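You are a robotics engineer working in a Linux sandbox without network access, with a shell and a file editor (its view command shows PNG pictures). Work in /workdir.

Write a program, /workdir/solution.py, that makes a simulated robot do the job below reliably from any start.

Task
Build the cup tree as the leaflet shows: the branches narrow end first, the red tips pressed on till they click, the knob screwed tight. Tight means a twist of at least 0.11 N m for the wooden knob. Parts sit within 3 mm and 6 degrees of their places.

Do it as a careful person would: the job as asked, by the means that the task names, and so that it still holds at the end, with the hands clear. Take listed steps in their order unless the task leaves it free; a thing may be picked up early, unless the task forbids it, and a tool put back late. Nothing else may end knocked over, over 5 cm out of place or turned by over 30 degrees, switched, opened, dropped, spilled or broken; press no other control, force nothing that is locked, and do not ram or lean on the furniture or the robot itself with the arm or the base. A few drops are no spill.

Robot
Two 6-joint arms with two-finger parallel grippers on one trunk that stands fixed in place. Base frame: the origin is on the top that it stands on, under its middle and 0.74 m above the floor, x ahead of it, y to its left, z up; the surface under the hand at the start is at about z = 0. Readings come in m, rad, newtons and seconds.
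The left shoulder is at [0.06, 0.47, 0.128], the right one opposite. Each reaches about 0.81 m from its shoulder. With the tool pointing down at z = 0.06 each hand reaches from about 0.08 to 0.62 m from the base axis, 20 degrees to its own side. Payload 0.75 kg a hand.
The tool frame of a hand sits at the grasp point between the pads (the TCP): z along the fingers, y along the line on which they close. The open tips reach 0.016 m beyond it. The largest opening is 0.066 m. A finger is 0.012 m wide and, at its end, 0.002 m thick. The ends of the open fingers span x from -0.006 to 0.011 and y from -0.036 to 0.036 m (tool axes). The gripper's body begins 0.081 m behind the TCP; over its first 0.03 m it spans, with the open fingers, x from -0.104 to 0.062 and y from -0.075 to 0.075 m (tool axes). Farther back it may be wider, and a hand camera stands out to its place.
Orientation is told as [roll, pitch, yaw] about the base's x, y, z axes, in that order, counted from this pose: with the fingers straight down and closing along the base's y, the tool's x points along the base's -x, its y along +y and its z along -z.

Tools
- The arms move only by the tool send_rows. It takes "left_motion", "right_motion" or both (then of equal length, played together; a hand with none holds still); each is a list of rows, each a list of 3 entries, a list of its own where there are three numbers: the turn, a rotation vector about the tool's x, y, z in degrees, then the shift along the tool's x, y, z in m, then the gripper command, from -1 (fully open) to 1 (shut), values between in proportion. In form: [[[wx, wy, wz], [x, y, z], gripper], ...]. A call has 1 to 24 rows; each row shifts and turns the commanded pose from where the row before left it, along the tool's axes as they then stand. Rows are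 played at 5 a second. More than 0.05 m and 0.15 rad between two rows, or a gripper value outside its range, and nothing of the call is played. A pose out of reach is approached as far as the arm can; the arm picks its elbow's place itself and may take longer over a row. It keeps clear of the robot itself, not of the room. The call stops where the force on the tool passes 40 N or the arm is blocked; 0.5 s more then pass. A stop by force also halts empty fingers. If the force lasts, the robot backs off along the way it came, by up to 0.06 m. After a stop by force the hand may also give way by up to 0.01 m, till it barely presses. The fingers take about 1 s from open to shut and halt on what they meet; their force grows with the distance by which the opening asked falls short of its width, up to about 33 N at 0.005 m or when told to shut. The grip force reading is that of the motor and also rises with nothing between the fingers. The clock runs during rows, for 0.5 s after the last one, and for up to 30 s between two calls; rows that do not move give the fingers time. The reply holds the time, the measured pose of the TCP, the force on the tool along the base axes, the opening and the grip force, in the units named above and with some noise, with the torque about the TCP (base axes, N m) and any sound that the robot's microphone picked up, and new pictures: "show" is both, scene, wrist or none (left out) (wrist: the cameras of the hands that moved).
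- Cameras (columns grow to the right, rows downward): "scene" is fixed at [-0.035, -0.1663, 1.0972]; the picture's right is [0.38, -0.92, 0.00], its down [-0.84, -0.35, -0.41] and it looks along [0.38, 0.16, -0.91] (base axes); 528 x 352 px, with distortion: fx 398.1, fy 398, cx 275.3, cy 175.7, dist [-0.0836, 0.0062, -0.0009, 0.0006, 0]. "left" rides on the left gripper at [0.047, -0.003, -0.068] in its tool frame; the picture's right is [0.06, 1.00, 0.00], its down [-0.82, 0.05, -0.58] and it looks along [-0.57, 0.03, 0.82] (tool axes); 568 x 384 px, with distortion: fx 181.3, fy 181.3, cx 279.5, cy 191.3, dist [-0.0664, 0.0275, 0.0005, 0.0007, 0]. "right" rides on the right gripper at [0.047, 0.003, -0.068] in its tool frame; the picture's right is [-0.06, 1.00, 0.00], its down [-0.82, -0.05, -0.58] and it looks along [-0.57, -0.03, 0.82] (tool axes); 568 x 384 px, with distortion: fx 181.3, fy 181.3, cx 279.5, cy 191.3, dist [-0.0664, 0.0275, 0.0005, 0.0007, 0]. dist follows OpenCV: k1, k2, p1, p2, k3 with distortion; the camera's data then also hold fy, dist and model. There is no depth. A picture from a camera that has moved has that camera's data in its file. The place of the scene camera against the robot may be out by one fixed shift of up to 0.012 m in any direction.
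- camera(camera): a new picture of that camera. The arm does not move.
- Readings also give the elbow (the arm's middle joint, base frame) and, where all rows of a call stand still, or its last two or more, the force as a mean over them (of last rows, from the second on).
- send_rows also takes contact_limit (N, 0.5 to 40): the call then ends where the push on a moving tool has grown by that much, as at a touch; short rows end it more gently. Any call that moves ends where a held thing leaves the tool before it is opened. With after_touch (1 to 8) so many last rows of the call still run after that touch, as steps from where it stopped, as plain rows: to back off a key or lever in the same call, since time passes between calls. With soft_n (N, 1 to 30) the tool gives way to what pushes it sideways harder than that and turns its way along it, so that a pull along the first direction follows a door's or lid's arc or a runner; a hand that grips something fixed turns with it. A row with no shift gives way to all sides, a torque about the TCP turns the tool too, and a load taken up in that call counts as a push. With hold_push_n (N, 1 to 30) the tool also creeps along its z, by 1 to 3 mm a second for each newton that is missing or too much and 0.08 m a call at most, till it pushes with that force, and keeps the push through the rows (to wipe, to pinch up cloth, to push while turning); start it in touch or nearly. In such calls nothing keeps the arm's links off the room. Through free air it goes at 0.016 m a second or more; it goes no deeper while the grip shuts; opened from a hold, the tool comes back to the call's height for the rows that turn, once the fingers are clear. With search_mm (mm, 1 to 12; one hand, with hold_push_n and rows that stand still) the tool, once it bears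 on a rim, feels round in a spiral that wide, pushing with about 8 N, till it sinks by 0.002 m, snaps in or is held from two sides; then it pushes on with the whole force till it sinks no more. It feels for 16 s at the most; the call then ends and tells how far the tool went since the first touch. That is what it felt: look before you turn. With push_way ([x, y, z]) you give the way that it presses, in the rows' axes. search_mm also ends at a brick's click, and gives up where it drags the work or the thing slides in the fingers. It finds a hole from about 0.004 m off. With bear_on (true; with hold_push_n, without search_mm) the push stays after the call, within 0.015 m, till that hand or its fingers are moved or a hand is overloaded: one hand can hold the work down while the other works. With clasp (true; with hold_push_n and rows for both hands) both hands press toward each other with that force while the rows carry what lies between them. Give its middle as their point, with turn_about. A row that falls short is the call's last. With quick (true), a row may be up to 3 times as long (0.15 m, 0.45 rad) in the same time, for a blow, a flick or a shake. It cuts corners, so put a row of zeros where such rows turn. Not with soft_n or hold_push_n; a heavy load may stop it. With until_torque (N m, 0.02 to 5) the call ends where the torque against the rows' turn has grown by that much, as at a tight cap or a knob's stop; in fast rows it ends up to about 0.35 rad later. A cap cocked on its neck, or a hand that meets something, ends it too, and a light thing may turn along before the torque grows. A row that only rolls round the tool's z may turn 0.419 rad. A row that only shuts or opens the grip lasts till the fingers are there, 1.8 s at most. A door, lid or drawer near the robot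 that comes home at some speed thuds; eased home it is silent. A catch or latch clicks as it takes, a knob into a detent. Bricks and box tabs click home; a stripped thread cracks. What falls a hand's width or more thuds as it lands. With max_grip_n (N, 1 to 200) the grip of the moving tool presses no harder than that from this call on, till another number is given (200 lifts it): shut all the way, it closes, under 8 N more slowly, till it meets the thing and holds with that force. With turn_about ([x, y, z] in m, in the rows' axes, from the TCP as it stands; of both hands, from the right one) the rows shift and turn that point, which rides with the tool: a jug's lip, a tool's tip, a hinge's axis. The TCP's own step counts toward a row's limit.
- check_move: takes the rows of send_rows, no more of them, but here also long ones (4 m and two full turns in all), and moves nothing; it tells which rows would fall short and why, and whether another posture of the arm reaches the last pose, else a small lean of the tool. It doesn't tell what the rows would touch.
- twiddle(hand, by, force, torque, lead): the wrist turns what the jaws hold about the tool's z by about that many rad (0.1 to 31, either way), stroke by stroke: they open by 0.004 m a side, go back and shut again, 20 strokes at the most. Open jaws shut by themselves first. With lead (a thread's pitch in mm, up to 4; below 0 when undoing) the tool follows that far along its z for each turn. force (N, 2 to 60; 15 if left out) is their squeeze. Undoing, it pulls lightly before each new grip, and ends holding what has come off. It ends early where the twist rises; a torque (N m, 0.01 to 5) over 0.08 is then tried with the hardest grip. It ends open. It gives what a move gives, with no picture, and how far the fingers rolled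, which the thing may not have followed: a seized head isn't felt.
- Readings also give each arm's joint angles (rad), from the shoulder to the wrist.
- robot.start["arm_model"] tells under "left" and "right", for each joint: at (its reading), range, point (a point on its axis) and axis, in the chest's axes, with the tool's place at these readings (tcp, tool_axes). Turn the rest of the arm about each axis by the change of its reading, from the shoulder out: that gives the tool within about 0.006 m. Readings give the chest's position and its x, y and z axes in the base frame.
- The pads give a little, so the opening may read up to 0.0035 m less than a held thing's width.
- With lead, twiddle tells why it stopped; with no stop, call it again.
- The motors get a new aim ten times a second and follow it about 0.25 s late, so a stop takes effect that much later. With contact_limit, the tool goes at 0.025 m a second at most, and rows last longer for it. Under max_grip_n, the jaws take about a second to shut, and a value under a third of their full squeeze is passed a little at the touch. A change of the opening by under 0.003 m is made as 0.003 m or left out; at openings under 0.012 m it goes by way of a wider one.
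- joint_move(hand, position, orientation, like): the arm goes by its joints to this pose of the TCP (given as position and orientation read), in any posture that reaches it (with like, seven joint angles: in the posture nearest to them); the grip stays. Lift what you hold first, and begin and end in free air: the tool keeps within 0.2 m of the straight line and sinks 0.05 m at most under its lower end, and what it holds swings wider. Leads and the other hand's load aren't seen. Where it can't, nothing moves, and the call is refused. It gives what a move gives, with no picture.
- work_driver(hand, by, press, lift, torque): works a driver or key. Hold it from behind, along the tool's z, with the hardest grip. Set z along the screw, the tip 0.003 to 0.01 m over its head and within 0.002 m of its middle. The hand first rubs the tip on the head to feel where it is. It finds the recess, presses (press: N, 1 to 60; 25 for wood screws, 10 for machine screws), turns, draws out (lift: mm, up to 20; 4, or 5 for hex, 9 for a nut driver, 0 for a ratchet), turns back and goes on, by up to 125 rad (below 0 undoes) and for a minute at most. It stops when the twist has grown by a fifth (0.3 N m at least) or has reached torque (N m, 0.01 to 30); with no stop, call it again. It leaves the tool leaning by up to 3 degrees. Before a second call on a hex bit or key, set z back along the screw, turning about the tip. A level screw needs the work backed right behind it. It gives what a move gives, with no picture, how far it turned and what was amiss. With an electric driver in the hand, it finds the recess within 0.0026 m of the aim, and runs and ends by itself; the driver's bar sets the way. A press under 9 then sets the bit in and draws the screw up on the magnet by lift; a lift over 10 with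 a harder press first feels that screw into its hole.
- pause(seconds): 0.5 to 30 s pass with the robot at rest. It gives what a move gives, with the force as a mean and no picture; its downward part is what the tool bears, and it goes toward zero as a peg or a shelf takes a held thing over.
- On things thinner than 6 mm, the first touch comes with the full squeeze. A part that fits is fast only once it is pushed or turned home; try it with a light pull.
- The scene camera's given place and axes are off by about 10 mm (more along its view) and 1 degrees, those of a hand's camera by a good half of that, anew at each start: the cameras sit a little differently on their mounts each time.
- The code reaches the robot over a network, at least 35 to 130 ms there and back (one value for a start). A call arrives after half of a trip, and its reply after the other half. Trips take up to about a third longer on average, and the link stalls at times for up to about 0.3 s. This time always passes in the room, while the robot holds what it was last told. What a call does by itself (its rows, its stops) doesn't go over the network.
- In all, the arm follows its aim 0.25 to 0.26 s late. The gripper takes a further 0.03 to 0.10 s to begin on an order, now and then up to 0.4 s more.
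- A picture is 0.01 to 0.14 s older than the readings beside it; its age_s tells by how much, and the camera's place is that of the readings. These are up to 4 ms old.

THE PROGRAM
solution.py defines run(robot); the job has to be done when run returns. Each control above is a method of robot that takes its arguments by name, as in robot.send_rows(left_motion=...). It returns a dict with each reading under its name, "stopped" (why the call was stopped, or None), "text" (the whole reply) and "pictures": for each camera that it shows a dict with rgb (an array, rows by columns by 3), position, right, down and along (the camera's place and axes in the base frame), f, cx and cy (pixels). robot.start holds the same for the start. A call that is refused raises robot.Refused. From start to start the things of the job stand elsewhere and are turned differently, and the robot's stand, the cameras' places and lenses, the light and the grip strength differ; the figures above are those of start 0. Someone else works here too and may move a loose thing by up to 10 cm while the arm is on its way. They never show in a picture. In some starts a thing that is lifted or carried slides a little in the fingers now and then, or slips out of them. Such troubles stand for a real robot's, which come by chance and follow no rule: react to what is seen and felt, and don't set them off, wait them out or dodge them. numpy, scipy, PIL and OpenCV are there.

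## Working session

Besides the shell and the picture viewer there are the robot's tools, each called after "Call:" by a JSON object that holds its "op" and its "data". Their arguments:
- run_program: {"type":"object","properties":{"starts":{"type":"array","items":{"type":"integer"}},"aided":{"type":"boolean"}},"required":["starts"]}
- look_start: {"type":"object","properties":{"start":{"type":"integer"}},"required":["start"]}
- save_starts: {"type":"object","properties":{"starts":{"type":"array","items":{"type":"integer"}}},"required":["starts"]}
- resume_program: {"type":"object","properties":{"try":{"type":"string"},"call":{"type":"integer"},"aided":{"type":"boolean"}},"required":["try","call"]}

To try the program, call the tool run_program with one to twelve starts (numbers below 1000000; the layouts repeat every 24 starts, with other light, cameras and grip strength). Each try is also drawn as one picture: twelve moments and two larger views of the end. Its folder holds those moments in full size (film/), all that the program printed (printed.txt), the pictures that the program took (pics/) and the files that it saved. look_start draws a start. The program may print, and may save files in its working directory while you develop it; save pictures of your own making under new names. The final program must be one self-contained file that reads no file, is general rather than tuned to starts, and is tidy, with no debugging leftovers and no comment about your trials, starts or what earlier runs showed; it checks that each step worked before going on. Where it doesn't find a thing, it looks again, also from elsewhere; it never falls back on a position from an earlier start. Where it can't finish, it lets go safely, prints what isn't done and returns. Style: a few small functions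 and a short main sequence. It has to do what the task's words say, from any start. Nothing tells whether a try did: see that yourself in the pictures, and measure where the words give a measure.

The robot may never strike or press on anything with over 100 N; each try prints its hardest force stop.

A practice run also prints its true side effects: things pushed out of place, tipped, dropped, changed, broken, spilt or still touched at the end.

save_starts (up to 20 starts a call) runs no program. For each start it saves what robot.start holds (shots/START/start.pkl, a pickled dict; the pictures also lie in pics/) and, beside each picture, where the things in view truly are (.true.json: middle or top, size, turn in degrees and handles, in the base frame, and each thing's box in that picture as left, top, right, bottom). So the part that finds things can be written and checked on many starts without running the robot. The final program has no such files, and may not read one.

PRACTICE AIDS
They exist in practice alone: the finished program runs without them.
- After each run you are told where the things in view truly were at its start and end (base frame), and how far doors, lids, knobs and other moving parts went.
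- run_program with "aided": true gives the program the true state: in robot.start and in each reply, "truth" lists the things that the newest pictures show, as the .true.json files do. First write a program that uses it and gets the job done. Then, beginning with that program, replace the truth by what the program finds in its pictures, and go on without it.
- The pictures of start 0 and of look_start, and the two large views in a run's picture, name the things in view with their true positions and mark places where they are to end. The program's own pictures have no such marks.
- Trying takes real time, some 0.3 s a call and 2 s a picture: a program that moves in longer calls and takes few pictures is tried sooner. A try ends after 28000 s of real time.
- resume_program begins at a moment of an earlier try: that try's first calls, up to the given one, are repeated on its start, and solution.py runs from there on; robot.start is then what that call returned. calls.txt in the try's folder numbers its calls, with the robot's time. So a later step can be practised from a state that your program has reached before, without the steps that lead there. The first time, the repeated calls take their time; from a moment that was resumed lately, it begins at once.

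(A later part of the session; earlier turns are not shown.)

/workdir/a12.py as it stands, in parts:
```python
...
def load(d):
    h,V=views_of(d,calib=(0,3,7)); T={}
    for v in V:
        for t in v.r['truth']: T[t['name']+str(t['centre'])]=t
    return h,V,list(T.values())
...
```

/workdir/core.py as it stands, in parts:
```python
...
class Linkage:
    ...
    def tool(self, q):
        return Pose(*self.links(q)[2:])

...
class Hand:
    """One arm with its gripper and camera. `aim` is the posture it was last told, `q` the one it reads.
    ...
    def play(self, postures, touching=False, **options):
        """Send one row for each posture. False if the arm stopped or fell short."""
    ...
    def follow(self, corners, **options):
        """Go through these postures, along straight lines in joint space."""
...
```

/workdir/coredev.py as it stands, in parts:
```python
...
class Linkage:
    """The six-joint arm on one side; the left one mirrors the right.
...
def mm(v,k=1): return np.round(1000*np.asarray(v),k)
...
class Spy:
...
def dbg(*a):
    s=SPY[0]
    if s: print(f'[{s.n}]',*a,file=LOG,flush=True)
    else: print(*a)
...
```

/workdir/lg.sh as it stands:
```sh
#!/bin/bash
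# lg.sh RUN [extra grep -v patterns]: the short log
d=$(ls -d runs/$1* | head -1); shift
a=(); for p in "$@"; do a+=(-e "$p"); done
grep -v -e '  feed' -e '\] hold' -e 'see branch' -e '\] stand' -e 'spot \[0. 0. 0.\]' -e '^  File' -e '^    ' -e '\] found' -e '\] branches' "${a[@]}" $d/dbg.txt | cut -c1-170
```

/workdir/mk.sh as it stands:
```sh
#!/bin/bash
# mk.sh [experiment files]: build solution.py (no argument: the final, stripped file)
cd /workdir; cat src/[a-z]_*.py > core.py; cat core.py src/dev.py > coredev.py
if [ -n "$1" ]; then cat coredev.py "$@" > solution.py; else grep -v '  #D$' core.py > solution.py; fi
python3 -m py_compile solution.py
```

Call:
{"op": "run_program", "data": {"starts": [0,13], "aided": true}}

```text
start 0: the program ran to its end; ended at 953 s after 640 calls; force stops 1, the hardest at 43 N; side effects: none; picture: runs/032_start0/film.png
truly, at the start (base frame, m): cup tree stand middle [0.225, 0.172, 0.106], turned 104.0 degrees; steel branch middle [0.273, 0.353, 0.051], turned -75.0 degrees; steel branch middle [0.317, 0.364, 0.051], turned -75.0 degrees; steel branch middle [0.362, 0.376, 0.051], turned -75.0 degrees; steel branch middle [0.406, 0.387, 0.051], turned -75.0 degrees; red tip cap middle [0.368, 0.09, 0.01], turned -108.0 degrees; red tip cap middle [0.308, 0.031, 0.01], turned 145.0 degrees; red tip cap middle [0.056, 0.196, 0.01], turned -175.0 degrees; red tip cap middle [0.048, 0.132, 0.01], turned -134.0 degrees; wooden knob middle [0.386, 0.262, 0.018], turned 137.0 degrees; wooden branch holder middle [0.34, 0.37, 0.012], turned 15.0 degrees; white rack base middle [0.275, -0.5, 0.02], turned -90.0 degrees; leaflet middle [0.584, 0.253, 0.133], turned -90.0 degrees; leaflet middle [0.579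, -0.5, 0.133], turned -90.0 degrees; long bright tube middle [0.272, -0.23, 0.022], turned -90.0 degrees; teal locking strip middle [0.382, -0.265, 0.007], turned 0.0 degrees
truly, at the end (base frame, m): cup tree stand middle [0.226, 0.174, 0.106], turned 102.0 degrees; steel branch middle [0.177, 0.164, 0.171], turned 137.0 degrees; steel branch middle [0.237, 0.126, 0.116], turned -133.0 degrees; steel branch middle [0.215, 0.223, 0.116], turned 26.0 degrees; steel branch middle [0.274, 0.185, 0.171], turned -62.0 degrees; red tip cap middle [0.209, 0.254, 0.145], turned 32.0 degrees; red tip cap middle [0.305, 0.192, 0.2], turned 105.0 degrees; red tip cap middle [0.243, 0.095, 0.145], turned 174.0 degrees; red tip cap middle [0.147, 0.157, 0.2], turned 108.0 degrees; wooden knob middle [0.226, 0.174, 0.218], turned -110.0 degrees; white rack base middle [0.275, -0.5, 0.02], turned -90.0 degrees; wooden branch holder middle [0.33, 0.372, 0.012], turned 14.0 degrees; leaflet middle [0.579, -0.5, 0.133], turned -90.0 degrees; long bright tube middle [0.272, -0.23, 0.022], turned -90.0 degrees; teal locking strip middle [0.382, -0.265, 0.007], turned 0.0 degrees; black side rail middle [0.33, -0.24, 0.017], turned 0.0 degrees
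Trouble: the red tip is not where it was
Trouble: no loose branch is to be seen
The cup tree is built.

start 13: the program ran to its end; ended at 980 s after 714 calls; force stops 0; side effects: none; picture: runs/032_start13/film.png
truly, at the start (base frame, m): cup tree stand middle [0.222, -0.022, 0.106], turned 159.0 degrees; steel branch middle [0.139, 0.199, 0.051], turned -96.0 degrees; steel branch middle [0.185, 0.195, 0.051], turned -96.0 degrees; steel branch middle [0.23, 0.191, 0.051], turned -96.0 degrees; steel branch middle [0.276, 0.186, 0.051], turned -96.0 degrees; red tip cap middle [0.224, 0.098, 0.01], turned 6.0 degrees; red tip cap middle [0.398, -0.147, 0.01], turned -80.0 degrees; red tip cap middle [0.449, 0.007, 0.01], turned 152.0 degrees; red tip cap middle [0.381, 0.046, 0.01], turned 90.0 degrees; wooden knob middle [0.396, 0.144, 0.018], turned -72.0 degrees; leaflet middle [0.561, 0.249, 0.133], turned -90.0 degrees; wooden branch holder middle [0.208, 0.193, 0.012], turned -6.0 degrees; long bright tube middle [0.272, -0.28, 0.022], turned -90.0 degrees; black side rail middle [0.33, -0.29, 0.017], turned 0.0 degrees; long bright tube middle [0.241, -0.28, 0.022], turned -90.0 degrees; long bright tube middle [0.21, -0.28, 0.022], turned -90.0 degrees
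truly, at the end (base frame, m): cup tree stand middle [0.209, 0.019, 0.106], turned 137.0 degrees; steel branch middle [0.173, 0.053, 0.116], turned 81.0 degrees; steel branch middle [0.175, -0.017, 0.171], turned 178.0 degrees; steel branch middle [0.246, -0.015, 0.116], turned -100.0 degrees; steel branch middle [0.243, 0.056, 0.171], turned -9.0 degrees; red tip cap middle [0.15, 0.075, 0.145], turned -180.0 degrees; red tip cap middle [0.154, -0.04, 0.2], turned -171.0 degrees; red tip cap middle [0.268, -0.036, 0.145], turned 142.0 degrees; red tip cap middle [0.265, 0.078, 0.2], turned -176.0 degrees; wooden knob middle [0.209, 0.019, 0.224], turned 115.0 degrees; wooden branch holder middle [0.204, 0.196, 0.012], turned -5.0 degrees; white rack base middle [0.275, -0.55, 0.02], turned -90.0 degrees; long bright tube middle [0.272, -0.28, 0.022], turned -90.0 degrees; black side rail middle [0.33, -0.29, 0.017], turned 0.0 degrees; long bright tube middle [0.241, -0.28, 0.022], turned -90.0 degrees; teal locking strip middle [0.382, -0.315, 0.007], turned 0.0 degrees
Trouble: the knob is not on the post
<run_path>.Trouble: the left hand cannot go that way
```

```bash
cd /workdir; ./lg.sh 032_start0 '  press' 'crept' 'stroke True' 'see red' 'see knob' '\] grip' | cut -c1-150
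```

```text
[22] calibrated 10 [ -0.   1.  -7. -34.  18.  14.] [226.6 174.3   0. ] 105.0
[22] handy {0: 2.44, 1: 2.44, 3: 2.44}
[53] peck [ -0.5  -0.3 -21.7]
[56] branch 0 0.77 75 foot [ 0.   0.1 -0.4] end [-0.8 -0.  89.6]
[56] handy {1: 2.44, 3: 2.44}
[89] peck [ -1.3  -0.6 -21.1]
[92] branch 1 0.78 75 foot [ 0.1 -0.3 -0.1] end [-1.   2.  89.9]
[92] handy {3: 2.44}
[129] peck [ -2.2  -0.3 -21.1]
[132] branch 3 0.78 75 foot [0.1 0.1 0. ] end [-0.4 -0.3 90. ]
[132] yaws [0.  0.  0.  2.2 2.4 2.4 2.4 2.4 2.4 2.4 2.4 2.4 2.4 0.  2.4 2.4 2.4 2.4 2.4 0.  0.  2.4 2.4 2.1]
[145] lifted [-1.6  2.9  4.2] 12.0 [ -2.5   4.1 -15.6] 0.0214 angle 90.5 shift [ 0.2 -0.5  0. ] [ 1.06 -0.06  1.75  0.03  1.46 -0.79]
[150] expect [224.5 175.4   0. ] -164.9
[151] locate 0.6 [225.1 176.9   0. ] -164.0
[151] handy {2: 2.44}
[181] peck [ -0.9  -0.2 -21.9]
[184] branch 2 0.78 75 foot [ 0.1  0.1 -0.8] end [-1.2 -0.2 89.2]
[184] handy {0: 2.31, 2: 2.31, 3: 2.11}
[201] branch 0 0.76 75 foot [ 0.2 -0.  -2.3] end [-0.3  0.8 87.6]
[204] branch 0 0.67 128 foot [ 0.2 -0.  -1.3] end [ 0.2  0.2 88.7]
[215] peck [  0.9   0.2 -10.8]
[221] tip 0 0.81 64 [0.5 0.3 0.1]
[221] colour [1.]
[223] tip 0 0.81 56 [ 0.1  0.6 -0.1]
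[223] colour [1.]
[232]    NOTE send_rows ['heard: snap']
[234] tip 0 0.83 62 [ 0.9  2.6 -1.2]
[234] colour [1.]
[234] CLICK 0 25
[234] handy {2: 2.31, 3: 2.03}
[239] Trouble: the red tip is not where it was
[264] locate 0.65 [225.2 176.1   0. ] -164.2
[264] tree [0.49, 0.69, 0.67, 0.72]
[264] colour [0.  0.  0.  0.  0.  0.  0.1 0.1]
[264] colour [0.  0.  0.  0.  0.  0.  0.  0.  0.1]
[264] colour [0.  0.  0.  0.  0.  0.1]
[264] colour [0.  0.  0.  0.  0.  0.  0.  0.5]
[264] handy {0: 2.44}
[264] Trouble: no loose branch is to be seen
[287] locate 0.69 [225.2 176.2   0. ] -164.2
[287] tree [0.54, 0.69, 0.67, 0.74]
[287] colour [1. 1. 1. 1. 1. 1. 1.]
[287] colour [0.  0.  0.  0.  0.  0.  0.  0.  0.1]
[287] colour [0. 0. 0. 0. 0. 0. 0. 0.]
[287] colour [0. 0. 0. 0. 0. 0.]
[287] colour [0.  0.  0.  0.  0.  0.  0.  0.1]
[287] handy {0: 2.31, 2: 2.31, 3: 2.05}
[290] tip 0 0.81 64 [ 1.5  2.3 -0.9]
[290] colour [1.]
[292] tip 0 0.82 56 [ 1.   2.2 -0.9]
[292] colour [1.]
[305]    NOTE send_rows ['stopped in row 1 (left hand): the force on the tool passed its limit at 43 N (the readings are from after the stop); the com
[307] tip 0 0.83 60 [ 0.   0.9 -1.4]
[307] colour [1.]
[307] NO CLICK 0 35
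[307] handy {2: 2.31, 3: 2.02}
[319] branch 2 0.84 75 foot [ 0.1  0.  -2. ] end [ 0.1  0.5 88. ]
[322] branch 2 0.84 126 foot [ 0.1  0.2 -0.3] end [ 0.8  0.5 89.7]
[333] peck [ -0.1   0.1 -11.2]
[339] tip 2 0.8 66 [ 0.2  0.2 -0.8]
[339] colour [1.]
[342] tip 2 0.82 57 [ 0.1  0.7 -0.3]
[342] colour [1.]
[352]    NOTE send_rows ['heard: snap']
[354] tip 2 0.8 66 [ 1.2 -1.1 -1.6]
[354] colour [1.]
[354] CLICK 2 25
[354] handy {3: 2.11}
[373] branch 3 0.72 75 foot [-0.2  0.1  0.5] end [ 2.3 -1.2 90.4]
[375] branch 3 0.69 126 foot [-0.3  0.2  0.7] end [ 2.8 -1.6 90.6]
[389] peck [  0.6  -0.1 -10.1]
[396] tip 3 0.76 62 [0.8 0.3 2. ]
[396] colour [1.]
[400] tip 3 0.78 56 [ 0.6 -0.   1.7]
[400] colour [1.]
[411]    NOTE send_rows ['heard: snap']
[413] tip 3 0.78 66 [ 1.1  1.4 -0.4]
[413] colour [1.]
[413] CLICK 3 25
[413] yaws [2.3 0.  0.  1.9 0.  0.  0.  0.  0.  0.  0.  2.  2.3 2.3 2.3 2.3 2.3 2.3 2.1 0.  2.2 2.3 2.3 2.3]
[422] lifted [-0.7  2.5  2.4] 8.0 [ -3.4   3.7 -15.6] 0.0214 angle -91.4 shift [ 1.6 -2.4  0. ] [ 1.05 -0.07  1.76  0.04  1.45  0.78]
[427] expect [229.2 175.1   0. ] 104.2
[428] locate 0.58 [228.7 172.6   0. ] 105.1
[428] handy {1: 2.31}
[428] bring left 35.0
[467] branch 1 0.83 75 foot [ 0.2 -0.2 -1.2] end [-0.   0.9 88.8]
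[470] branch 1 0.8 126 foot [ 0.2 -0.2  0.3] end [ 0.6  1.2 90.3]
[480] peck [ -0.5  -1.1 -10.8]
[486] tip 1 0.83 62 [0.1 0.6 0.4]
[486] colour [1.]
[488] tip 1 0.82 57 [0.1 0.8 0.6]
[488] colour [1.]
[500]    NOTE send_rows ['heard: snap']
[502] tip 1 0.83 62 [ 0.4  1.1 -0.3]
[502] colour [1.]
[502] CLICK 1 25
[534] peck [ 1.  -0.6 -2.7]
[534] knob sunk 2.7 [ 2.7 -4.3  6.2]
[538] fast True 3.8
[546] knob 0.58 121 [  0.8   0.1 206.7] [228.  177.3   0. ] 104.3
[546] colour [1.]
[573] knob 0.52 119 [  0.8   0.1 203.4] [227.9 177.1   0. ] 104.4
[573] colour [1.]
[600] knob 0.52 119 [  0.7   0.  200.4] [227.6 177.3   0. ] 103.9
[600] colour [1.]
[606]    NOTE send_rows ['stopped in row 9 (left hand): the torque grew by the amount asked; the commanded pose is now the measured one']
[606] stroke False [ 0.7  0.2 -0.3] [-0.7 -0.5  2.1] -0.24 1.7 0.0323
[613] twists [ 0.   -0.04  0.23  0.17  0.22  0.21  0.43  0.65] 1.61
[638] locate 0.62 [227.1 177.3   0. ] -76.4
[638] tree [0.55, 0.54, 0.56, 0.51]
[638] colour [1. 1. 1. 1. 1. 1. 1. 1. 1.]
[638] colour [1. 1. 1. 1. 1. 1. 1. 1. 1.]
[638] colour [1. 1. 1. 1. 1. 1. 1.]
[638] colour [1. 1. 1. 1. 1.]
[638] colour [1. 1. 1. 1. 1. 1. 1. 1.]
```

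View /workdir/runs/032_start0/film.png

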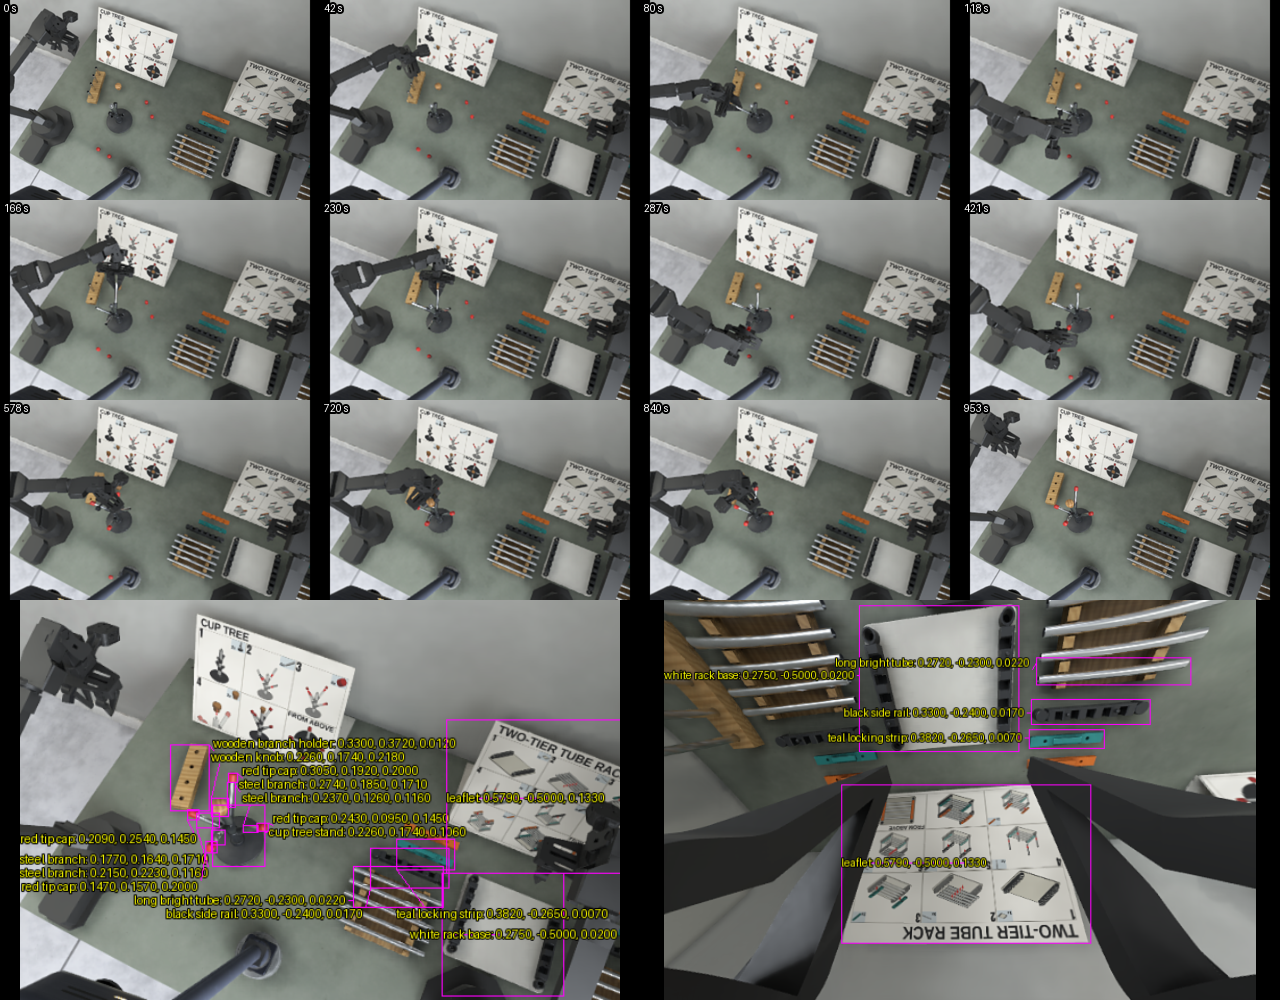

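```bash
cd /workdir && ./lg.sh 032_start13 '  press' 'crept' 'see red' 'see knob' '\] grip' 'colour \[1.\]' 'heard: snap' '\] tip' '\] branch' | cut -c1-150; tail -22 runs/032_start13/dbg.txt | cut -c1-150
```

```text
[23] calibrated 11 [ -0.   0.   5. -46. -41.  15.] [236.  -18.1   0. ] 159.5
[23] handy {3: 2.44}
[50] peck [-0.4  1.5 -1.7]
[51] spot [ 0.2 -0.5  0. ]
[69] peck [  0.2   3.  -12.1]
[72] yaws [0.  0.  0.  2.4 2.4 2.4 2.4 2.4 2.4 4.4 4.9 4.8 2.4 2.4 2.4 4.7 4.9 4.8 2.4 2.4 2.4 2.2 2.4 2.4]
[80] lifted [-1.   2.6  7.6] 8.0 [ -6.7  20.2 -18.3] 0.0215 angle -119.0 shift [-1.4 -0.9  0. ] [1.22 0.63 0.71 0.05 1.84 1.01]
[85] expect [237.  -17.1   0. ] 39.2
[86] locate 0.63 [235.3 -15.9   0. ] 39.0
[86] handy {0: 2.44, 1: 2.44}
[117] peck [0.4 0.4 4.3]
[118] spot [-0.5 -0.8  0. ]
[129] peck [-0.4  1.3 -1.5]
[130] spot [ 0.2 -1.2  0. ]
[141] peck [-0.   1.3 -0.3]
[146] spot [-0.2 -1.8  0. ]
[157] peck [-3.2  0.8 -0.7]
[158] spot [ 0.2 -1.8  0. ]
[168] peck [-3.4  1.2 -0.9]
[169] spot [ 0.5 -1.8  0. ]
[182] peck [-5.   3.6 -1.3]
[187] spot [ 0.5 -1.8  0. ]
[199] peck [2.2 4.2 0.3]
[200] spot [ 0.5 -1.8  0. ]
[222] peck [ -5.    2.4 -22. ]
[225] handy {1: 2.44}
[259] peck [ -2.5  -0.1 -21.3]
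[262] yaws [0.  0.  0.  2.4 2.4 2.4 2.4 2.4 2.4 2.2 2.4 2.4 0.  0.  0.  0.  0.  0.  0.  0.  0.  0.  0.  0. ]
[272] lifted [-0.7  1.9  5.7] 8.0 [ -7.3  22.  -20. ] 0.0215 angle -164.8 shift [-2.6 -3.4  0. ] [1.22 0.62 0.74 0.05 1.83 1.35]
[277] expect [239.3 -16.7   0. ] -125.8
[278] locate 0.61 [240.1 -14.    0. ] -125.2
[278] handy {2: 2.44}
[314] peck [ -2.8  -0.1 -22.6]
[317] handy {2: 2.31, 3: 2.18}
[350] peck [ -0.3   3.3 -10.3]
[371] CLICK 2 25
[371] handy {3: 2.25}
[406] peck [ -1.8  -0.5 -11.4]
[426] CLICK 3 20
[426] yaws [0.  0.  0.  0.  0.  0.  0.  0.  0.  0.  2.3 2.3 2.3 2.3 2.3 4.3 4.6 4.3 2.3 2.3 2.3 1.9 2.3 1.9]
[438] lifted [-1.   3.8  4.1] 8.0 [ -6.8  17.7 -19.8] 0.0215 angle 163.9 shift [-3.7 -3.4  0. ] [ 1.22  0.61  0.76  0.04  1.82 -1.51]
[443] expect [234.5 -13.1   0. ] 37.9
[444] locate 0.54 [233.9 -11.3   0. ] 38.2
[444] handy {0: 2.31, 1: 2.31}
[475] peck [-2.1  1.3  0.1]
[476] spot [ 0.2 -0.2  0. ]
[492] peck [-1.1  0.7 -9.7]
[515] CLICK 0 35
[515] handy {1: 2.31}
[515] bring right 20.0
[535] calibrated 9 [  0.   6.  -2. -51.  37. -76.] [220.  -21.8   0. ] 36.9
[535] helper 1.2 [  83.2 -462.8  128. ]
[601] peck [ 2.1 -1.7 -0.8]
[602] spot [-0.2  0.2  0. ]
[612] peck [ 2.7 -2.2 -1.3]
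[613] spot [-0.2  0.2  0. ]
[628] peck [  0.8   1.  -10.9]
[651] CLICK 1 35
[659] lifted [-0.8  2.8  4.1] 8.0 [ -7.7  19.9 -18.5] 0.0215 angle 120.5 shift [-5.3 23.4  0. ] [ 1.23  0.58  0.8   0.05  1.8  -1.09]
[664] expect [223.9  12.2   0. ] 158.2
[665] locate 0.49 [223.   10.8   0. ] 154.1
[700] peck [ 1.5 -1.2 -2.3]
[700] knob sunk 2.3 [-4.   9.3 -7. ]
[701] stroke True [-2.  -5.5 -0.3] [ 1.8 -8.4  5.6] 0.04 -0.07 0.0322
[702] stroke True [-5.4  0.4 -0.6] [ 0.7 -5.   9.6] 0.06 -2.49 0.0322
[705] fast True 2.4
[713] knob 0.35 113 [ -1.2   1.6 206.2] [220.9  18.4   0. ] 152.7
[713] Trouble: the knob is not on the post
[714] Traceback (most recent call last):
<run_path>.Trouble: the knob is not on the post

During handling of the above exception, another exception occurred:

Traceback (most recent call last):
<run_path>.Trouble: the left hand cannot go that way

    raise Trouble("the knob is not on the post")
<run_path>.Trouble: the knob is not on the post

During handling of the above exception, another exception occurred:

Traceback (most recent call last):
  File "solution.py", line 1840, in run
    try: _run(robot)
         ~~~~^^^^^^^
  File "solution.py", line 1757, in run
    back_off(bench)
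    ~~~~~~~~^^^^^^^
  File "solution.py", line 1743, in back_off
    hand.shift(0.03 * unit(Z - hand.pose.z), 0.01)
    ~~~~~~~~~~^^^^^^^^^^^^^^^^^^^^^^^^^^^^^^^^^^^^
  File "solution.py", line 773, in shift
    return self.slide(self.aimed + by, step, **options)
           ~~~~~~~~~~^^^^^^^^^^^^^^^^^^^^^^^^^^^^^^^^^^
  File "solution.py", line 769, in slide
    raise Trouble("the %s hand cannot go that way" % self.side)
<run_path>.Trouble: the left hand cannot go that way
```

```bash
cd /workdir && awk -F'[][]' '$2>=100 && $2<=226' runs/032_start13/dbg.txt | cut -c1-140 | grep -v '\] hold'
```

```text
[104] stand 0.68 309 [3.3 1.9 0.2] [-0.3  0.4  0.6]
[110] stand 0.69 289 [-0.9 -0.2  0.1] [-0.3  0.2  0.5]
[110] spot [0. 0. 0.]
[116] crept [0.7 0.1 4.7]
[117]   feed 2.0 -1.8 [-0.6  0.   1.8] [ 0.1 -2.2 -1.6]
[117] peck [0.4 0.4 4.3]
[118] spot [-0.5 -0.8  0. ]
[125] crept [-0.1  0.5  3.1]
[126]   feed 2.0 -0.0 [-0.8 -0.2  0. ] [-0.4 -3.9 -1.7]
[127]   feed 4.0 2.1 [-0.1 -1.8 -2.1] [-1.3 -8.  -2.3]
[128]   feed 6.0 3.1 [ 0.6 -1.7 -3.1] [-1.1  1.4 -0.3]
[129]   feed 8.0 4.0 [-0.7 -1.2 -4. ] [ 0.2  6.  -1. ]
[129] peck [-0.4  1.3 -1.5]
[130] spot [ 0.2 -1.2  0. ]
[137] crept [ 0.7 -0.3  1. ]
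[138]   feed 2.0 2.3 [-0.8  1.8 -2.3] [ 0.4 -2.5 -1.5]
[139]   feed 4.0 2.1 [-1.5  0.6 -2.1] [-0.7 -4.9 -0.5]
[140]   feed 6.0 2.7 [-1.3 -1.1 -2.7] [ 0.1 -4.3 -2.6]
[141]   feed 8.0 2.8 [-1.  -0.8 -2.8] [0.1 6.3 0.9]
[141] peck [-0.   1.3 -0.3]
[143] stand 0.7 287 [0.5 0.5 0. ] [-0.2  0.5 -0.6]
[146] stand 0.7 289 [ 0.3 -0.3  0.1] [-0.3  0.3  0.6]
[146] spot [-0.2 -1.8  0. ]
[154] crept [-0.6  0.1 -0.3]
[155]   feed 2.0 3.3 [-0.  -1.8 -3.3] [-1.6 -9.3 -1.9]
[156]   feed 5.0 2.8 [ 0.8 -2.2 -2.8] [-1.6 -3.7 -1. ]
[157]   feed 7.0 3.2 [ 1.4 -2.9 -3.2] [-2.4 -5.1 -1.2]
[157] peck [-3.2  0.8 -0.7]
[158] spot [ 0.2 -1.8  0. ]
[164] crept [0.5 0.4 3.9]
[165]   feed 2.0 -0.0 [-0.1  0.5  0. ] [ 0.2  7.8 -0.9]
[166]   feed 4.0 2.6 [-0.3  0.3 -2.6] [ 1.2  1.9 -0.4]
[167]   feed 6.0 3.0 [ 1. -2. -3.] [-0.7 -4.5 -3.8]
[168]   feed 8.0 3.4 [ 1.3 -3.3 -3.4] [-0.8  9.1  0.5]
[168] peck [-3.4  1.2 -0.9]
[169] spot [ 0.5 -1.8  0. ]
[178] crept [1.1 0.2 3.6]
[179]   feed 2.0 -0.1 [-1.7 -1.3  0.1] [-0.3 -3.6 -1.3]
[180]   feed 4.0 3.0 [-0.8 -2.6 -3. ] [-0.2 -7.3 -2.5]
[181]   feed 6.0 3.1 [-0.5 -4.  -3.1] [-0.1 -7.1 -3.3]
[182]   feed 8.0 3.8 [ 0.4 -6.2 -3.8] [-1.6 -0.8 -1.6]
[182] peck [-5.   3.6 -1.3]
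[184] stand 0.72 273 [-0.3 -0.5  0.1] [-0.3  0.2  0.2]
[187] stand 0.69 264 [0.2 0.4 0. ] [-0.1  0.3 -0.7]
[187] spot [ 0.5 -1.8  0. ]
[196] crept [ 0.5 -1.3  0.8]
[197]   feed 2.0 2.0 [-2.6  0.9 -2. ] [0.7 1.  0.3]
[198]   feed 4.0 2.0 [-3.9  0.3 -2. ] [-0.7 -3.1 -2.2]
[199]   feed 6.0 2.2 [-4.6 -1.  -2.2] [0.1 6.9 0.1]
[199] peck [2.2 4.2 0.3]
[200] spot [ 0.5 -1.8  0. ]
[208] crept [-0.2  1.3  1.1]
[209]   feed 2.0 2.9 [ 0.3 -0.7 -2.9] [-0.1 -5.4 -1.2]
[210]   feed 4.0 2.7 [ 0.9 -0.8 -2.7] [-1.2 -6.2 -1.2]
[211]   feed 6.0 3.8 [-0.  -2.2 -3.8] [-1.6 -9.6 -2.2]
[212]   feed 8.0 4.9 [-0.6 -2.2 -4.9] [-1.1 -8.  -2.2]
[213]   feed 10.0 8.2 [-0.1 -1.6 -8.1] [-0.7 11.5  2.9]
[214]   feed 12.0 10.1 [ -1.2  -1.4 -10.1] [-0.5  0.5 -0.4]
[215]   feed 13.1 12.9 [ -0.3  -1.7 -12.9] [-0.9 -4.4 -0.5]
[216]   feed 16.1 15.4 [ -0.5  -2.6 -15.4] [-0.4 -6.8 -1.4]
[217]   feed 19.1 17.2 [  0.   -3.  -17.2] [-1.7  3.4  0.7]
[218]   feed 21.1 17.7 [  0.   -2.7 -17.7] [-0.1 -3.4 -1.8]
[219]   feed 23.1 19.2 [  0.5  -4.4 -19.2] [-1.4 -8.4 -4.2]
[220]   feed 25.1 21.0 [  0.4  -4.2 -21. ] [-1.7 -0.8 -1.8]
[221]   feed 27.1 22.5 [ -0.4  -4.  -22.4] [-1.4 -5.  -3.9]
[222]   feed 29.1 24.5 [  1.4  -5.4 -24.5] [-2.3  8.2  1.6]
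[222] peck [ -5.    2.4 -22. ]
[225] stand 0.65 336 [-0.4 -0.2  0.3] [-0.2  0.5 -0.5]
[225] branch 0 0.73 75 foot [0.1 0.2 0.1] end [-0.3  0.6 90.1]
[225] handy {1: 2.44}
```

```bash
cd /workdir && cat > c1.py <<'E'
from coredev import *
import sys
M=[m for m in pickle.load(open(f'runs/{sys.argv[1]}/moves.pkl','rb')) if m[0]=='left']
a,b=map(float,sys.argv[2:4])
arm=Linkage('left')
for p,m in zip(M,M[1:]):
    if a<m[1]<b: print(f'{m[1]:.1f}','daim',mm(m[2]-p[2],0).astype(int),'dq',mm(m[3]-p[3],0).astype(int),'lag',mm(m[2]-m[3],0).astype(int),'T' if m[6].get('touching') else '', np.round(m[3],2) if abs(m[3]-p[3]).max()>.05 else '')
E
grep -n "^1[0-9][0-9] " runs/032_start13/calls.txt | sed -n '1p;5p;42p' ; python3 c1.py 032_start13 140 192
```

```text
100:100 135.7 s send_rows
104:104 140.8 s camera
141:141 191.6 s send_rows
140.7 daim [ -429   852 -1071   452   533  1163] dq [ -433   836 -1074   464   536  1136] lag [ -1  15 -18  12   8   5]  [0.86 0.4  1.22 0.43 1.51 1.34]
142.0 daim [ 23  15  42  15 -53  14] dq [ 19  25  14  21 -42  12] lag [ 3  5 10  6 -2  8]  
142.8 daim [ -2 -34  17 -10  -5   2] dq [ 0 -4 18 -5 -8  6] lag [  1 -25   8   1   1   4]  
143.6 daim [  0  -6 -12   2   8  -6] dq [  0 -16   1  -2   1   0] lag [  1 -14  -5   5   8  -3]  
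144.7 daim [ 0 33 -2  1  2 -4] dq [ 2  9  0 -2 11 -7] lag [-1  9 -7  8 -1  1]  
145.5 daim [ -3   1  -2   3 -12   6] dq [  0   2  -1   2 -14   5] lag [-4  9 -9  9  2  2]  
146.7 daim [ 10 -33  24 -11 -10  10] dq [ 5  0  7 -7 -7 14] lag [  1 -25   8   5  -1  -2]  
147.5 daim [-2 -9  6  6 -1 -8] dq [ 0 -9  5  0 -4 -5] lag [ -1 -25   9  11   1  -4]  
149.1 daim [ 3 13 -1 -1 -1  4] dq [ 2 -2  7  3 -1 -2] lag [ 0 -9  1  7  2  1] T 
150.8 daim [ 4  3  2 -1 -6  4] dq [ 7  0  0 -3  0  9] lag [-3 -7  3  9 -5 -4] T 
152.4 daim [  1   3   4   1 -10  -2] dq [ -2   0   3   5 -14  -7] lag [ 0 -3  5  5  0  1] T 
154.0 daim [-1  2 -2 -2  6  2] dq [ 0  0  2 -3  3  1] lag [-1 -1  1  6  3  1] T 
155.6 daim [ 3  1  4  0 -5  1] dq [ 2  0  0 -4 -2  4] lag [ 0  0  4 10  0 -2] T 
156.6 daim [-12 -19 -17  -4  19  -5] dq [-10   0  -5  -3  18  -2] lag [ -2 -19  -8   9   0  -4] T 
157.5 daim [ 0 14  8  6 -4 -4] dq [ 0  0 -2  5 -4 -2] lag [-3 -6  3 10  1 -6]  
159.1 daim [ 3  1  5 -1 -2  1] dq [ 3  0  5  2 -3 -5] lag [-3 -5  2  7  2  0] T 
160.8 daim [ 3  1  4  0 -6  4] dq [ 0 -1  4  0 -5  2] lag [ 1 -3  2  7  1  2] T 
162.4 daim [ 5  2  3  0 -6  3] dq [  5   0   5   0 -11   7] lag [ 1 -1  0  7  5 -2] T 
164.0 daim [ 0  2 -3  0  5 -3] dq [ 2  1 -3 -2 11  0] lag [-1  0  1  9 -1 -5] T 
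165.6 daim [-1  1  0  1 -4 -2] dq [ 0  0  0  3 -6 -5] lag [-2  1  0  8  1 -2] T 
167.2 daim [-1  1  0 -1  0  1] dq [-2  2  0  0 -1  0] lag [-1  0  1  7  3 -1] T 
168.9 daim [ 3  1  3  0 -5  1] dq [ 2  0  0 -1 -2  1] lag [ 0  0  4  8 -1 -1] T 
170.5 daim [ 3  1  3  0 -5  1] dq [  2   0   8  -2 -11   2] lag [ 1  1 -1 10  5 -2] T 
172.1 daim [ 3  1  3  0 -5  1] dq [ 0  0  4  2 -1  5] lag [ 4  2 -1  8  1 -6] T 
173.8 daim [ 3  1  3  0 -5  1] dq [ 3  2 -4  0  0  4] lag [ 4  1  6  9 -4 -8] T 
174.9 daim [-24 -18 -31  -2  36  -2] dq [-17   2 -22   0  33  -5] lag [ -3 -19  -3   7  -1  -6] T 
175.8 daim [ 7 -3 13  0 -3 -6] dq [ 3 -2  0 -4  0 -2] lag [  0 -19  11  11  -4 -10]  
176.7 daim [-1 -7  6  6 -3 -5] dq [ 0 -5  3  4  0 -7] lag [ -1 -21  13  13  -7  -8]  
178.4 daim [ 3 12  1 -3 -6  4] dq [  0   0   9   5 -16  -2] lag [ 2 -9  5  5  3 -2] T 
180.3 daim [ 6  0  2 -4  0  5] dq [ 4  0  2 -5  2  5] lag [ 4 -9  5  7  1 -2] T 
181.9 daim [ 5  1  3  0 -5  2] dq [ 9 -2  7  0 -5  0] lag [-1 -6  1  6  1  0] T 
183.5 daim [-1  2 -2  0 -2  2] dq [ 1  0  0  0 -6  6] lag [-3 -4 -1  6  5 -4] T 
185.1 daim [-2  2 -1  0  2 -2] dq [ 0  0  1 -2  0  0] lag [-4 -2 -3  8  7 -6] T 
186.8 daim [ 3  1  3  0 -5  1] dq [2 0 0 2 0 0] lag [-3 -1  1  7  2 -5] T 
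188.4 daim [ 3  1  3  0 -5  1] dq [ 0  0  0 -2 -5  1] lag [ 0  0  4  9  1 -5] T 
190.0 daim [ 3  1  3  0 -5  1] dq [ 0  0  4 -2 -7  4] lag [ 3  1  3 11  3 -8] T 
191.6 daim [ 3  1  3  0 -5  1] dq [0 0 0 0 2 5] lag [  6   2   7  11  -4 -12] T 
```

```bash
cd /workdir && cat > ex/shake.py <<'E'
def run(robot):
    robot=Spy(robot); h=Hand(robot,'left'); out=[]; rng=np.random.default_rng(1)
    pats={'cur':[1,-1,1,-.8,0],'decay':[1.3,-1.2,1.1,-1,.9,-.8,.7,0],'slow':[1,1,-.9,-.9,.8,.8,0]}
    for q in ([-0.7,0.4,1.22,0.43,1.51,1.34],[-0.7,-0.1,1.9,-0.3,1.2,0.5]):
        q=np.array(q); h.follow([np.r_[-0.7,h.aim[1:]],q]); S=np.array([1,1,-1,1,1,-1.])
        lags=[]
        for s in (1,-1,1,-1):
            h.play([q+s*S*.04]*2); h.play([q+s*S*.02,q]); lags.append((h.aim-h.q)*1)
        lags=np.array(lags); band=(lags[1::2]-lags[::2]).mean(0)/2*S
        dbg('q',q,'lags',mm(lags,0).tolist(),'band',mm(band),'model',mm(h.band))
        for name,p in pats.items():
            for f in (0.7,1.0,1.35):
                L=[]
                for k in range(6):
                    sg=rng.choice([-1,1],6) if k%2==0 else -sg
                    h.play([q+sg*.03,q+sg*.03,q+sg*.015,q,q]+[q+a*f*band*S for a in p]); L.append(h.aim-h.q)
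                L=np.array(L); P=np.array([h.arm.tool(q-l).p for l in L])
                dbg(name,f,'mean',mm(L.mean(0)),'std',mm(L.std(0)),'tool',mm(P.std(0)))
E
./mk.sh ex/shake.py
```

```text
(no output)
```

Call:
{"op": "run_program", "data": {"starts": [13,0], "aided": true}}

```text
start 13: the program ran to its end; ended at 344 s after 126 calls; force stops 0; side effects: none; picture: runs/033_start13/film.png
truly, at the start (base frame, m): cup tree stand middle [0.222, -0.022, 0.106], turned 159.0 degrees; steel branch middle [0.139, 0.199, 0.051], turned -96.0 degrees; steel branch middle [0.185, 0.195, 0.051], turned -96.0 degrees; steel branch middle [0.23, 0.191, 0.051], turned -96.0 degrees; steel branch middle [0.276, 0.186, 0.051], turned -96.0 degrees; red tip cap middle [0.224, 0.098, 0.01], turned 6.0 degrees; red tip cap middle [0.398, -0.147, 0.01], turned -80.0 degrees; red tip cap middle [0.449, 0.007, 0.01], turned 152.0 degrees; red tip cap middle [0.381, 0.046, 0.01], turned 90.0 degrees; wooden knob middle [0.396, 0.144, 0.018], turned -72.0 degrees; leaflet middle [0.561, 0.249, 0.133], turned -90.0 degrees; wooden branch holder middle [0.208, 0.193, 0.012], turned -6.0 degrees; long bright tube middle [0.272, -0.28, 0.022], turned -90.0 degrees; black side rail middle [0.33, -0.29, 0.017], turned 0.0 degrees; long bright tube middle [0.241, -0.28, 0.022], turned -90.0 degrees; long bright tube middle [0.21, -0.28, 0.022], turned -90.0 degrees
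truly, at the end (base frame, m): cup tree stand middle [0.222, -0.022, 0.106], turned 159.0 degrees; steel branch middle [0.139, 0.199, 0.051], turned -96.0 degrees; steel branch middle [0.185, 0.195, 0.051], turned -96.0 degrees; steel branch middle [0.23, 0.191, 0.051], turned -96.0 degrees; steel branch middle [0.276, 0.186, 0.051], turned -96.0 degrees; red tip cap middle [0.224, 0.098, 0.01], turned 6.0 degrees; red tip cap middle [0.398, -0.147, 0.01], turned -80.0 degrees; red tip cap middle [0.449, 0.007, 0.01], turned 152.0 degrees; red tip cap middle [0.381, 0.046, 0.01], turned 90.0 degrees; wooden knob middle [0.396, 0.144, 0.018], turned -72.0 degrees; long bright tube middle [0.272, -0.28, 0.022], turned -90.0 degrees; black side rail middle [0.33, -0.29, 0.017], turned 0.0 degrees; long bright tube middle [0.241, -0.28, 0.022], turned -90.0 degrees; long bright tube middle [0.21, -0.28, 0.022], turned -90.0 degrees; teal locking strip middle [0.382, -0.315, 0.007], turned 0.0 degrees; wooden tube cradle middle [0.21, -0.28, 0.011], turned -90.0 degrees

start 0: the program ran to its end; ended at 336 s after 126 calls; force stops 0; side effects: none; picture: runs/033_start0/film.png
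truly, at the start (base frame, m): cup tree stand middle [0.225, 0.172, 0.106], turned 104.0 degrees; steel branch middle [0.273, 0.353, 0.051], turned -75.0 degrees; steel branch middle [0.317, 0.364, 0.051], turned -75.0 degrees; steel branch middle [0.362, 0.376, 0.051], turned -75.0 degrees; steel branch middle [0.406, 0.387, 0.051], turned -75.0 degrees; red tip cap middle [0.368, 0.09, 0.01], turned -108.0 degrees; red tip cap middle [0.308, 0.031, 0.01], turned 145.0 degrees; red tip cap middle [0.056, 0.196, 0.01], turned -175.0 degrees; red tip cap middle [0.048, 0.132, 0.01], turned -134.0 degrees; wooden knob middle [0.386, 0.262, 0.018], turned 137.0 degrees; wooden branch holder middle [0.34, 0.37, 0.012], turned 15.0 degrees; white rack base middle [0.275, -0.5, 0.02], turned -90.0 degrees; leaflet middle [0.584, 0.253, 0.133], turned -90.0 degrees; leaflet middle [0.579, -0.5, 0.133], turned -90.0 degrees; long bright tube middle [0.272, -0.23, 0.022], turned -90.0 degrees; teal locking strip middle [0.382, -0.265, 0.007], turned 0.0 degrees
truly, at the end (base frame, m): cup tree stand middle [0.225, 0.172, 0.106], turned 104.0 degrees; steel branch middle [0.273, 0.353, 0.051], turned -75.0 degrees; steel branch middle [0.317, 0.364, 0.051], turned -75.0 degrees; steel branch middle [0.362, 0.376, 0.051], turned -75.0 degrees; steel branch middle [0.406, 0.387, 0.051], turned -75.0 degrees; red tip cap middle [0.368, 0.09, 0.01], turned -108.0 degrees; red tip cap middle [0.308, 0.031, 0.01], turned 145.0 degrees; red tip cap middle [0.056, 0.196, 0.01], turned -175.0 degrees; red tip cap middle [0.048, 0.132, 0.01], turned -134.0 degrees; wooden knob middle [0.386, 0.262, 0.018], turned 137.0 degrees; white rack base middle [0.275, -0.5, 0.02], turned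 -90.0 degrees; leaflet middle [0.579, -0.5, 0.133], turned -90.0 degrees; long bright tube middle [0.272, -0.23, 0.022], turned -90.0 degrees; teal locking strip middle [0.382, -0.265, 0.007], turned 0.0 degrees; black side rail middle [0.33, -0.24, 0.017], turned 0.0 degrees; long bright tube middle [0.241, -0.23, 0.022], turned -90.0 degrees
```

```bash
cd /workdir; cat runs/033_start13/dbg.txt runs/033_start0/dbg.txt | cut -c1-260
```

```text
[9] q [-0.7   0.4   1.22  0.43  1.51  1.34] lags [[2.0, -29.0, 2.0, -19.0, -10.0, 8.0], [9.0, 7.0, -23.0, -15.0, 0.0, 1.0], [5.0, -29.0, -3.0, -20.0, -7.0, 10.0], [7.0, -7.0, -7.0, -15.0, -5.0, 1.0]] band [ 2.3 14.5  7.3  2.3  3.   4. ] model [ 2.2 12.5  5.5  
[15] cur 0.7 mean [  5.7 -18.5  -4.3 -18.7  -5.3   5.3] std [0.9 9.1 4.6 1.2 2.4 1.8] tool [0.9 0.9 4. ]
[21] cur 1.0 mean [  7.  -17.   -6.  -17.3  -3.5   6.8] std [1.2 8.7 5.2 1.4 2.4 1.3] tool [1.  0.9 3.2]
[27] cur 1.35 mean [  6.7 -13.3 -15.7 -17.    3.3   8.8] std [2.7 3.3 6.  1.2 4.1 2.7] tool [1.1 1.1 2. ]
[33] decay 0.7 mean [  7.  -13.7 -12.7 -18.3  -0.8  10.5] std [2.3 5.8 3.4 1.5 1.5 2.7] tool [0.8 0.9 2.4]
[39] decay 1.0 mean [  5.7 -14.5 -10.7 -17.8  -4.5   7.8] std [1.5 6.3 2.9 1.2 2.7 1.1] tool [0.9 0.4 2.5]
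[45] decay 1.35 mean [  7.  -16.2  -8.3 -17.7  -5.    7.8] std [1.2 1.7 2.9 0.9 1.6 1.5] tool [0.6 0.5 1.1]
[51] slow 0.7 mean [  9.8 -19.2  -4.7 -18.8  -7.7   9. ] std [1.1 6.6 5.  0.9 2.6 2.2] tool [0.8 0.6 3. ]
[57] slow 1.0 mean [  9.2 -19.7   0.5 -19.  -10.5  10. ] std [0.4 1.9 4.1 1.  2.1 1.6] tool [0.7 0.7 1.6]
[63] slow 1.35 mean [  8.8 -18.7  -1.  -18.8 -11.5  10. ] std [0.9 1.4 2.6 0.9 2.9 1.6] tool [0.5 0.4 1.2]
[72] q [-0.7 -0.1  1.9 -0.3  1.2  0.5] lags [[16.0, -25.0, 6.0, -33.0, -1.0, 31.0], [16.0, 1.0, -9.0, -21.0, 1.0, 20.0], [14.0, -23.0, 3.0, -28.0, 8.0, 31.0], [21.0, 1.0, -13.0, -26.0, 8.0, 24.0]] band [ 1.8 12.5  7.8  3.5  0.5  4.5] model [2.2 9.6 5.5 2.5 3. 
[78] cur 0.7 mean [ 15.2  -8.2  -6.8 -27.2   2.2  23.2] std [1.7 5.1 7.1 1.2 2.5 1.2] tool [1.2 1.1 2.3]
[84] cur 1.0 mean [ 15.   -8.2  -5.  -25.7   0.3  24.2] std [1.5 4.2 3.4 1.8 2.7 2.1] tool [0.8 0.8 1.7]
[90] cur 1.35 mean [ 16.   -8.3  -9.7 -25.7   2.8  26.7] std [1.  3.9 3.1 1.8 2.  2.4] tool [0.9 0.7 0.8]
[96] decay 0.7 mean [ 14.2  -7.7  -8.  -24.   -0.   22.8] std [1.9 3.8 5.3 1.6 2.2 3.1] tool [1.6 0.6 1.6]
[102] decay 1.0 mean [ 11.7  -9.3  -7.2 -22.3  -1.3  20.3] std [1.4 2.9 3.1 1.9 1.8 2.1] tool [0.8 0.6 1.4]
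[108] decay 1.35 mean [ 10.3  -7.   -9.2 -21.5   0.7  17. ] std [1.2 2.8 2.5 1.5 2.1 1.7] tool [0.8 0.4 1.3]
[114] slow 0.7 mean [  7.7  -5.   -9.7 -21.5  -1.2  14.7] std [1.5 2.4 4.6 1.5 2.2 2.6] tool [0.9 1.  1.2]
[120] slow 1.0 mean [  9.7  -5.8 -11.5 -23.2  -0.7  18.8] std [3.  1.3 1.8 1.2 1.4 2. ] tool [1.  0.5 0.6]
[126] slow 1.35 mean [  9.7  -8.8 -12.3 -22.7   0.7  19.3] std [2.1 2.2 3.6 2.8 2.1 3. ] tool [0.4 0.8 0.9]
[9] q [-0.7   0.4   1.22  0.43  1.51  1.34] lags [[0.0, -33.0, 10.0, -12.0, -10.0, 7.0], [0.0, 4.0, -16.0, -6.0, 7.0, -2.0], [-2.0, -28.0, 9.0, -12.0, -7.0, 0.0], [0.0, -1.0, -5.0, -5.0, 0.0, -7.0]] band [ 0.5 16.  10.   3.3  6.   4. ] model [ 2.2 12.5  5.5  2
[15] cur 0.7 mean [  0.3 -13.5  -1.7  -9.3  -2.2   1. ] std [1.4 9.1 4.1 0.9 1.7 2.8] tool [0.9 0.9 3.9]
[21] cur 1.0 mean [ -1.  -13.8  -1.5  -9.3  -1.5  -0.5] std [1.9 6.5 2.9 0.9 1.9 1.1] tool [0.8 0.8 3.1]
[27] cur 1.35 mean [ -0.3 -13.7  -3.8  -9.7  -2.2  -0.5] std [1.4 2.9 4.2 1.4 1.7 1.5] tool [0.8 0.7 1.2]
[33] decay 0.7 mean [  0.   -8.5  -5.7 -10.   -3.2   0.7] std [1.6 7.3 1.9 0.  1.7 1.1] tool [0.5 1.  3.2]
[39] decay 1.0 mean [  0.3  -7.2  -6.3 -11.   -3.5   0.7] std [1.4 5.  0.9 1.  2.4 1.1] tool [0.7 0.4 2.6]
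[45] decay 1.35 mean [  2.2  -9.   -4.7 -12.3  -4.8   0. ] std [1.1 3.1 2.6 0.5 2.9 1. ] tool [0.4 0.4 1.6]
[51] slow 0.7 mean [  2.   -7.3   0.3 -13.   -6.7  -1.2] std [1.  6.4 2.1 1.  2.7 2. ] tool [0.4 0.4 2.9]
[57] slow 1.0 mean [  1.8  -7.8   0.7 -13.3 -10.2  -1.3] std [0.9 2.1 3.4 0.7 2.3 2.1] tool [0.6 0.2 0.8]
[63] slow 1.35 mean [  2.2  -5.2  -3.3 -13.2  -8.3   0.8] std [0.4 1.9 3.6 0.9 1.2 1.8] tool [0.4 0.5 0.4]
[72] q [-0.7 -0.1  1.9 -0.3  1.2  0.5] lags [[0.0, -4.0, 1.0, -22.0, -8.0, 11.0], [2.0, 15.0, -13.0, -16.0, -6.0, 4.0], [0.0, -6.0, 3.0, -24.0, -13.0, 15.0], [5.0, 15.0, -15.0, -19.0, -4.0, 8.0]] band [ 1.8 10.   8.   2.7  2.8  3.5] model [2.2 9.5 5.5 2.5 3.  
[78] cur 0.7 mean [  1.5   6.   -7.2 -18.7  -7.2   8. ] std [2.1 6.9 4.2 3.4 2.2 3.5] tool [1.1 0.9 2.1]
[84] cur 1.0 mean [  1.8   6.2  -8.7 -18.3  -5.3   8.3] std [0.9 6.5 4.4 2.  2.6 2.1] tool [1.2 0.8 2.2]
[90] cur 1.35 mean [  1.8   7.2  -7.3 -18.7  -6.2   8.5] std [1.7 2.9 1.8 1.4 1.7 2.1] tool [0.8 0.3 1.1]
[96] decay 0.7 mean [  2.5   4.5  -5.3 -20.   -7.7  11. ] std [0.5 6.9 3.5 1.4 2.1 1. ] tool [1.  0.6 2. ]
[102] decay 1.0 mean [  4.2   4.5  -7.  -19.3  -5.7  10.3] std [1.7 3.7 2.6 1.4 1.8 2.1] tool [0.5 0.5 1.6]
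[108] decay 1.35 mean [  5.    5.5  -9.7 -18.3  -3.   10.5] std [1.2 2.1 1.4 1.5 1.7 1.5] tool [0.6 0.2 0.9]
[114] slow 0.7 mean [  4.3   6.5 -11.3 -17.8  -1.3   9. ] std [1.5 3.2 1.8 2.8 2.1 2.3] tool [0.8 0.4 1.2]
[120] slow 1.0 mean [  5.3   5.8 -10.  -18.2  -2.   10.2] std [1.4 2.3 2.6 1.7 1.  1.5] tool [0.3 0.8 0.5]
[126] slow 1.35 mean [  5.3   6.   -8.7 -18.8  -5.5  10.2] std [1.4 1.  1.5 2.3 2.6 1.8] tool [0.1 0.4 0.3]
```

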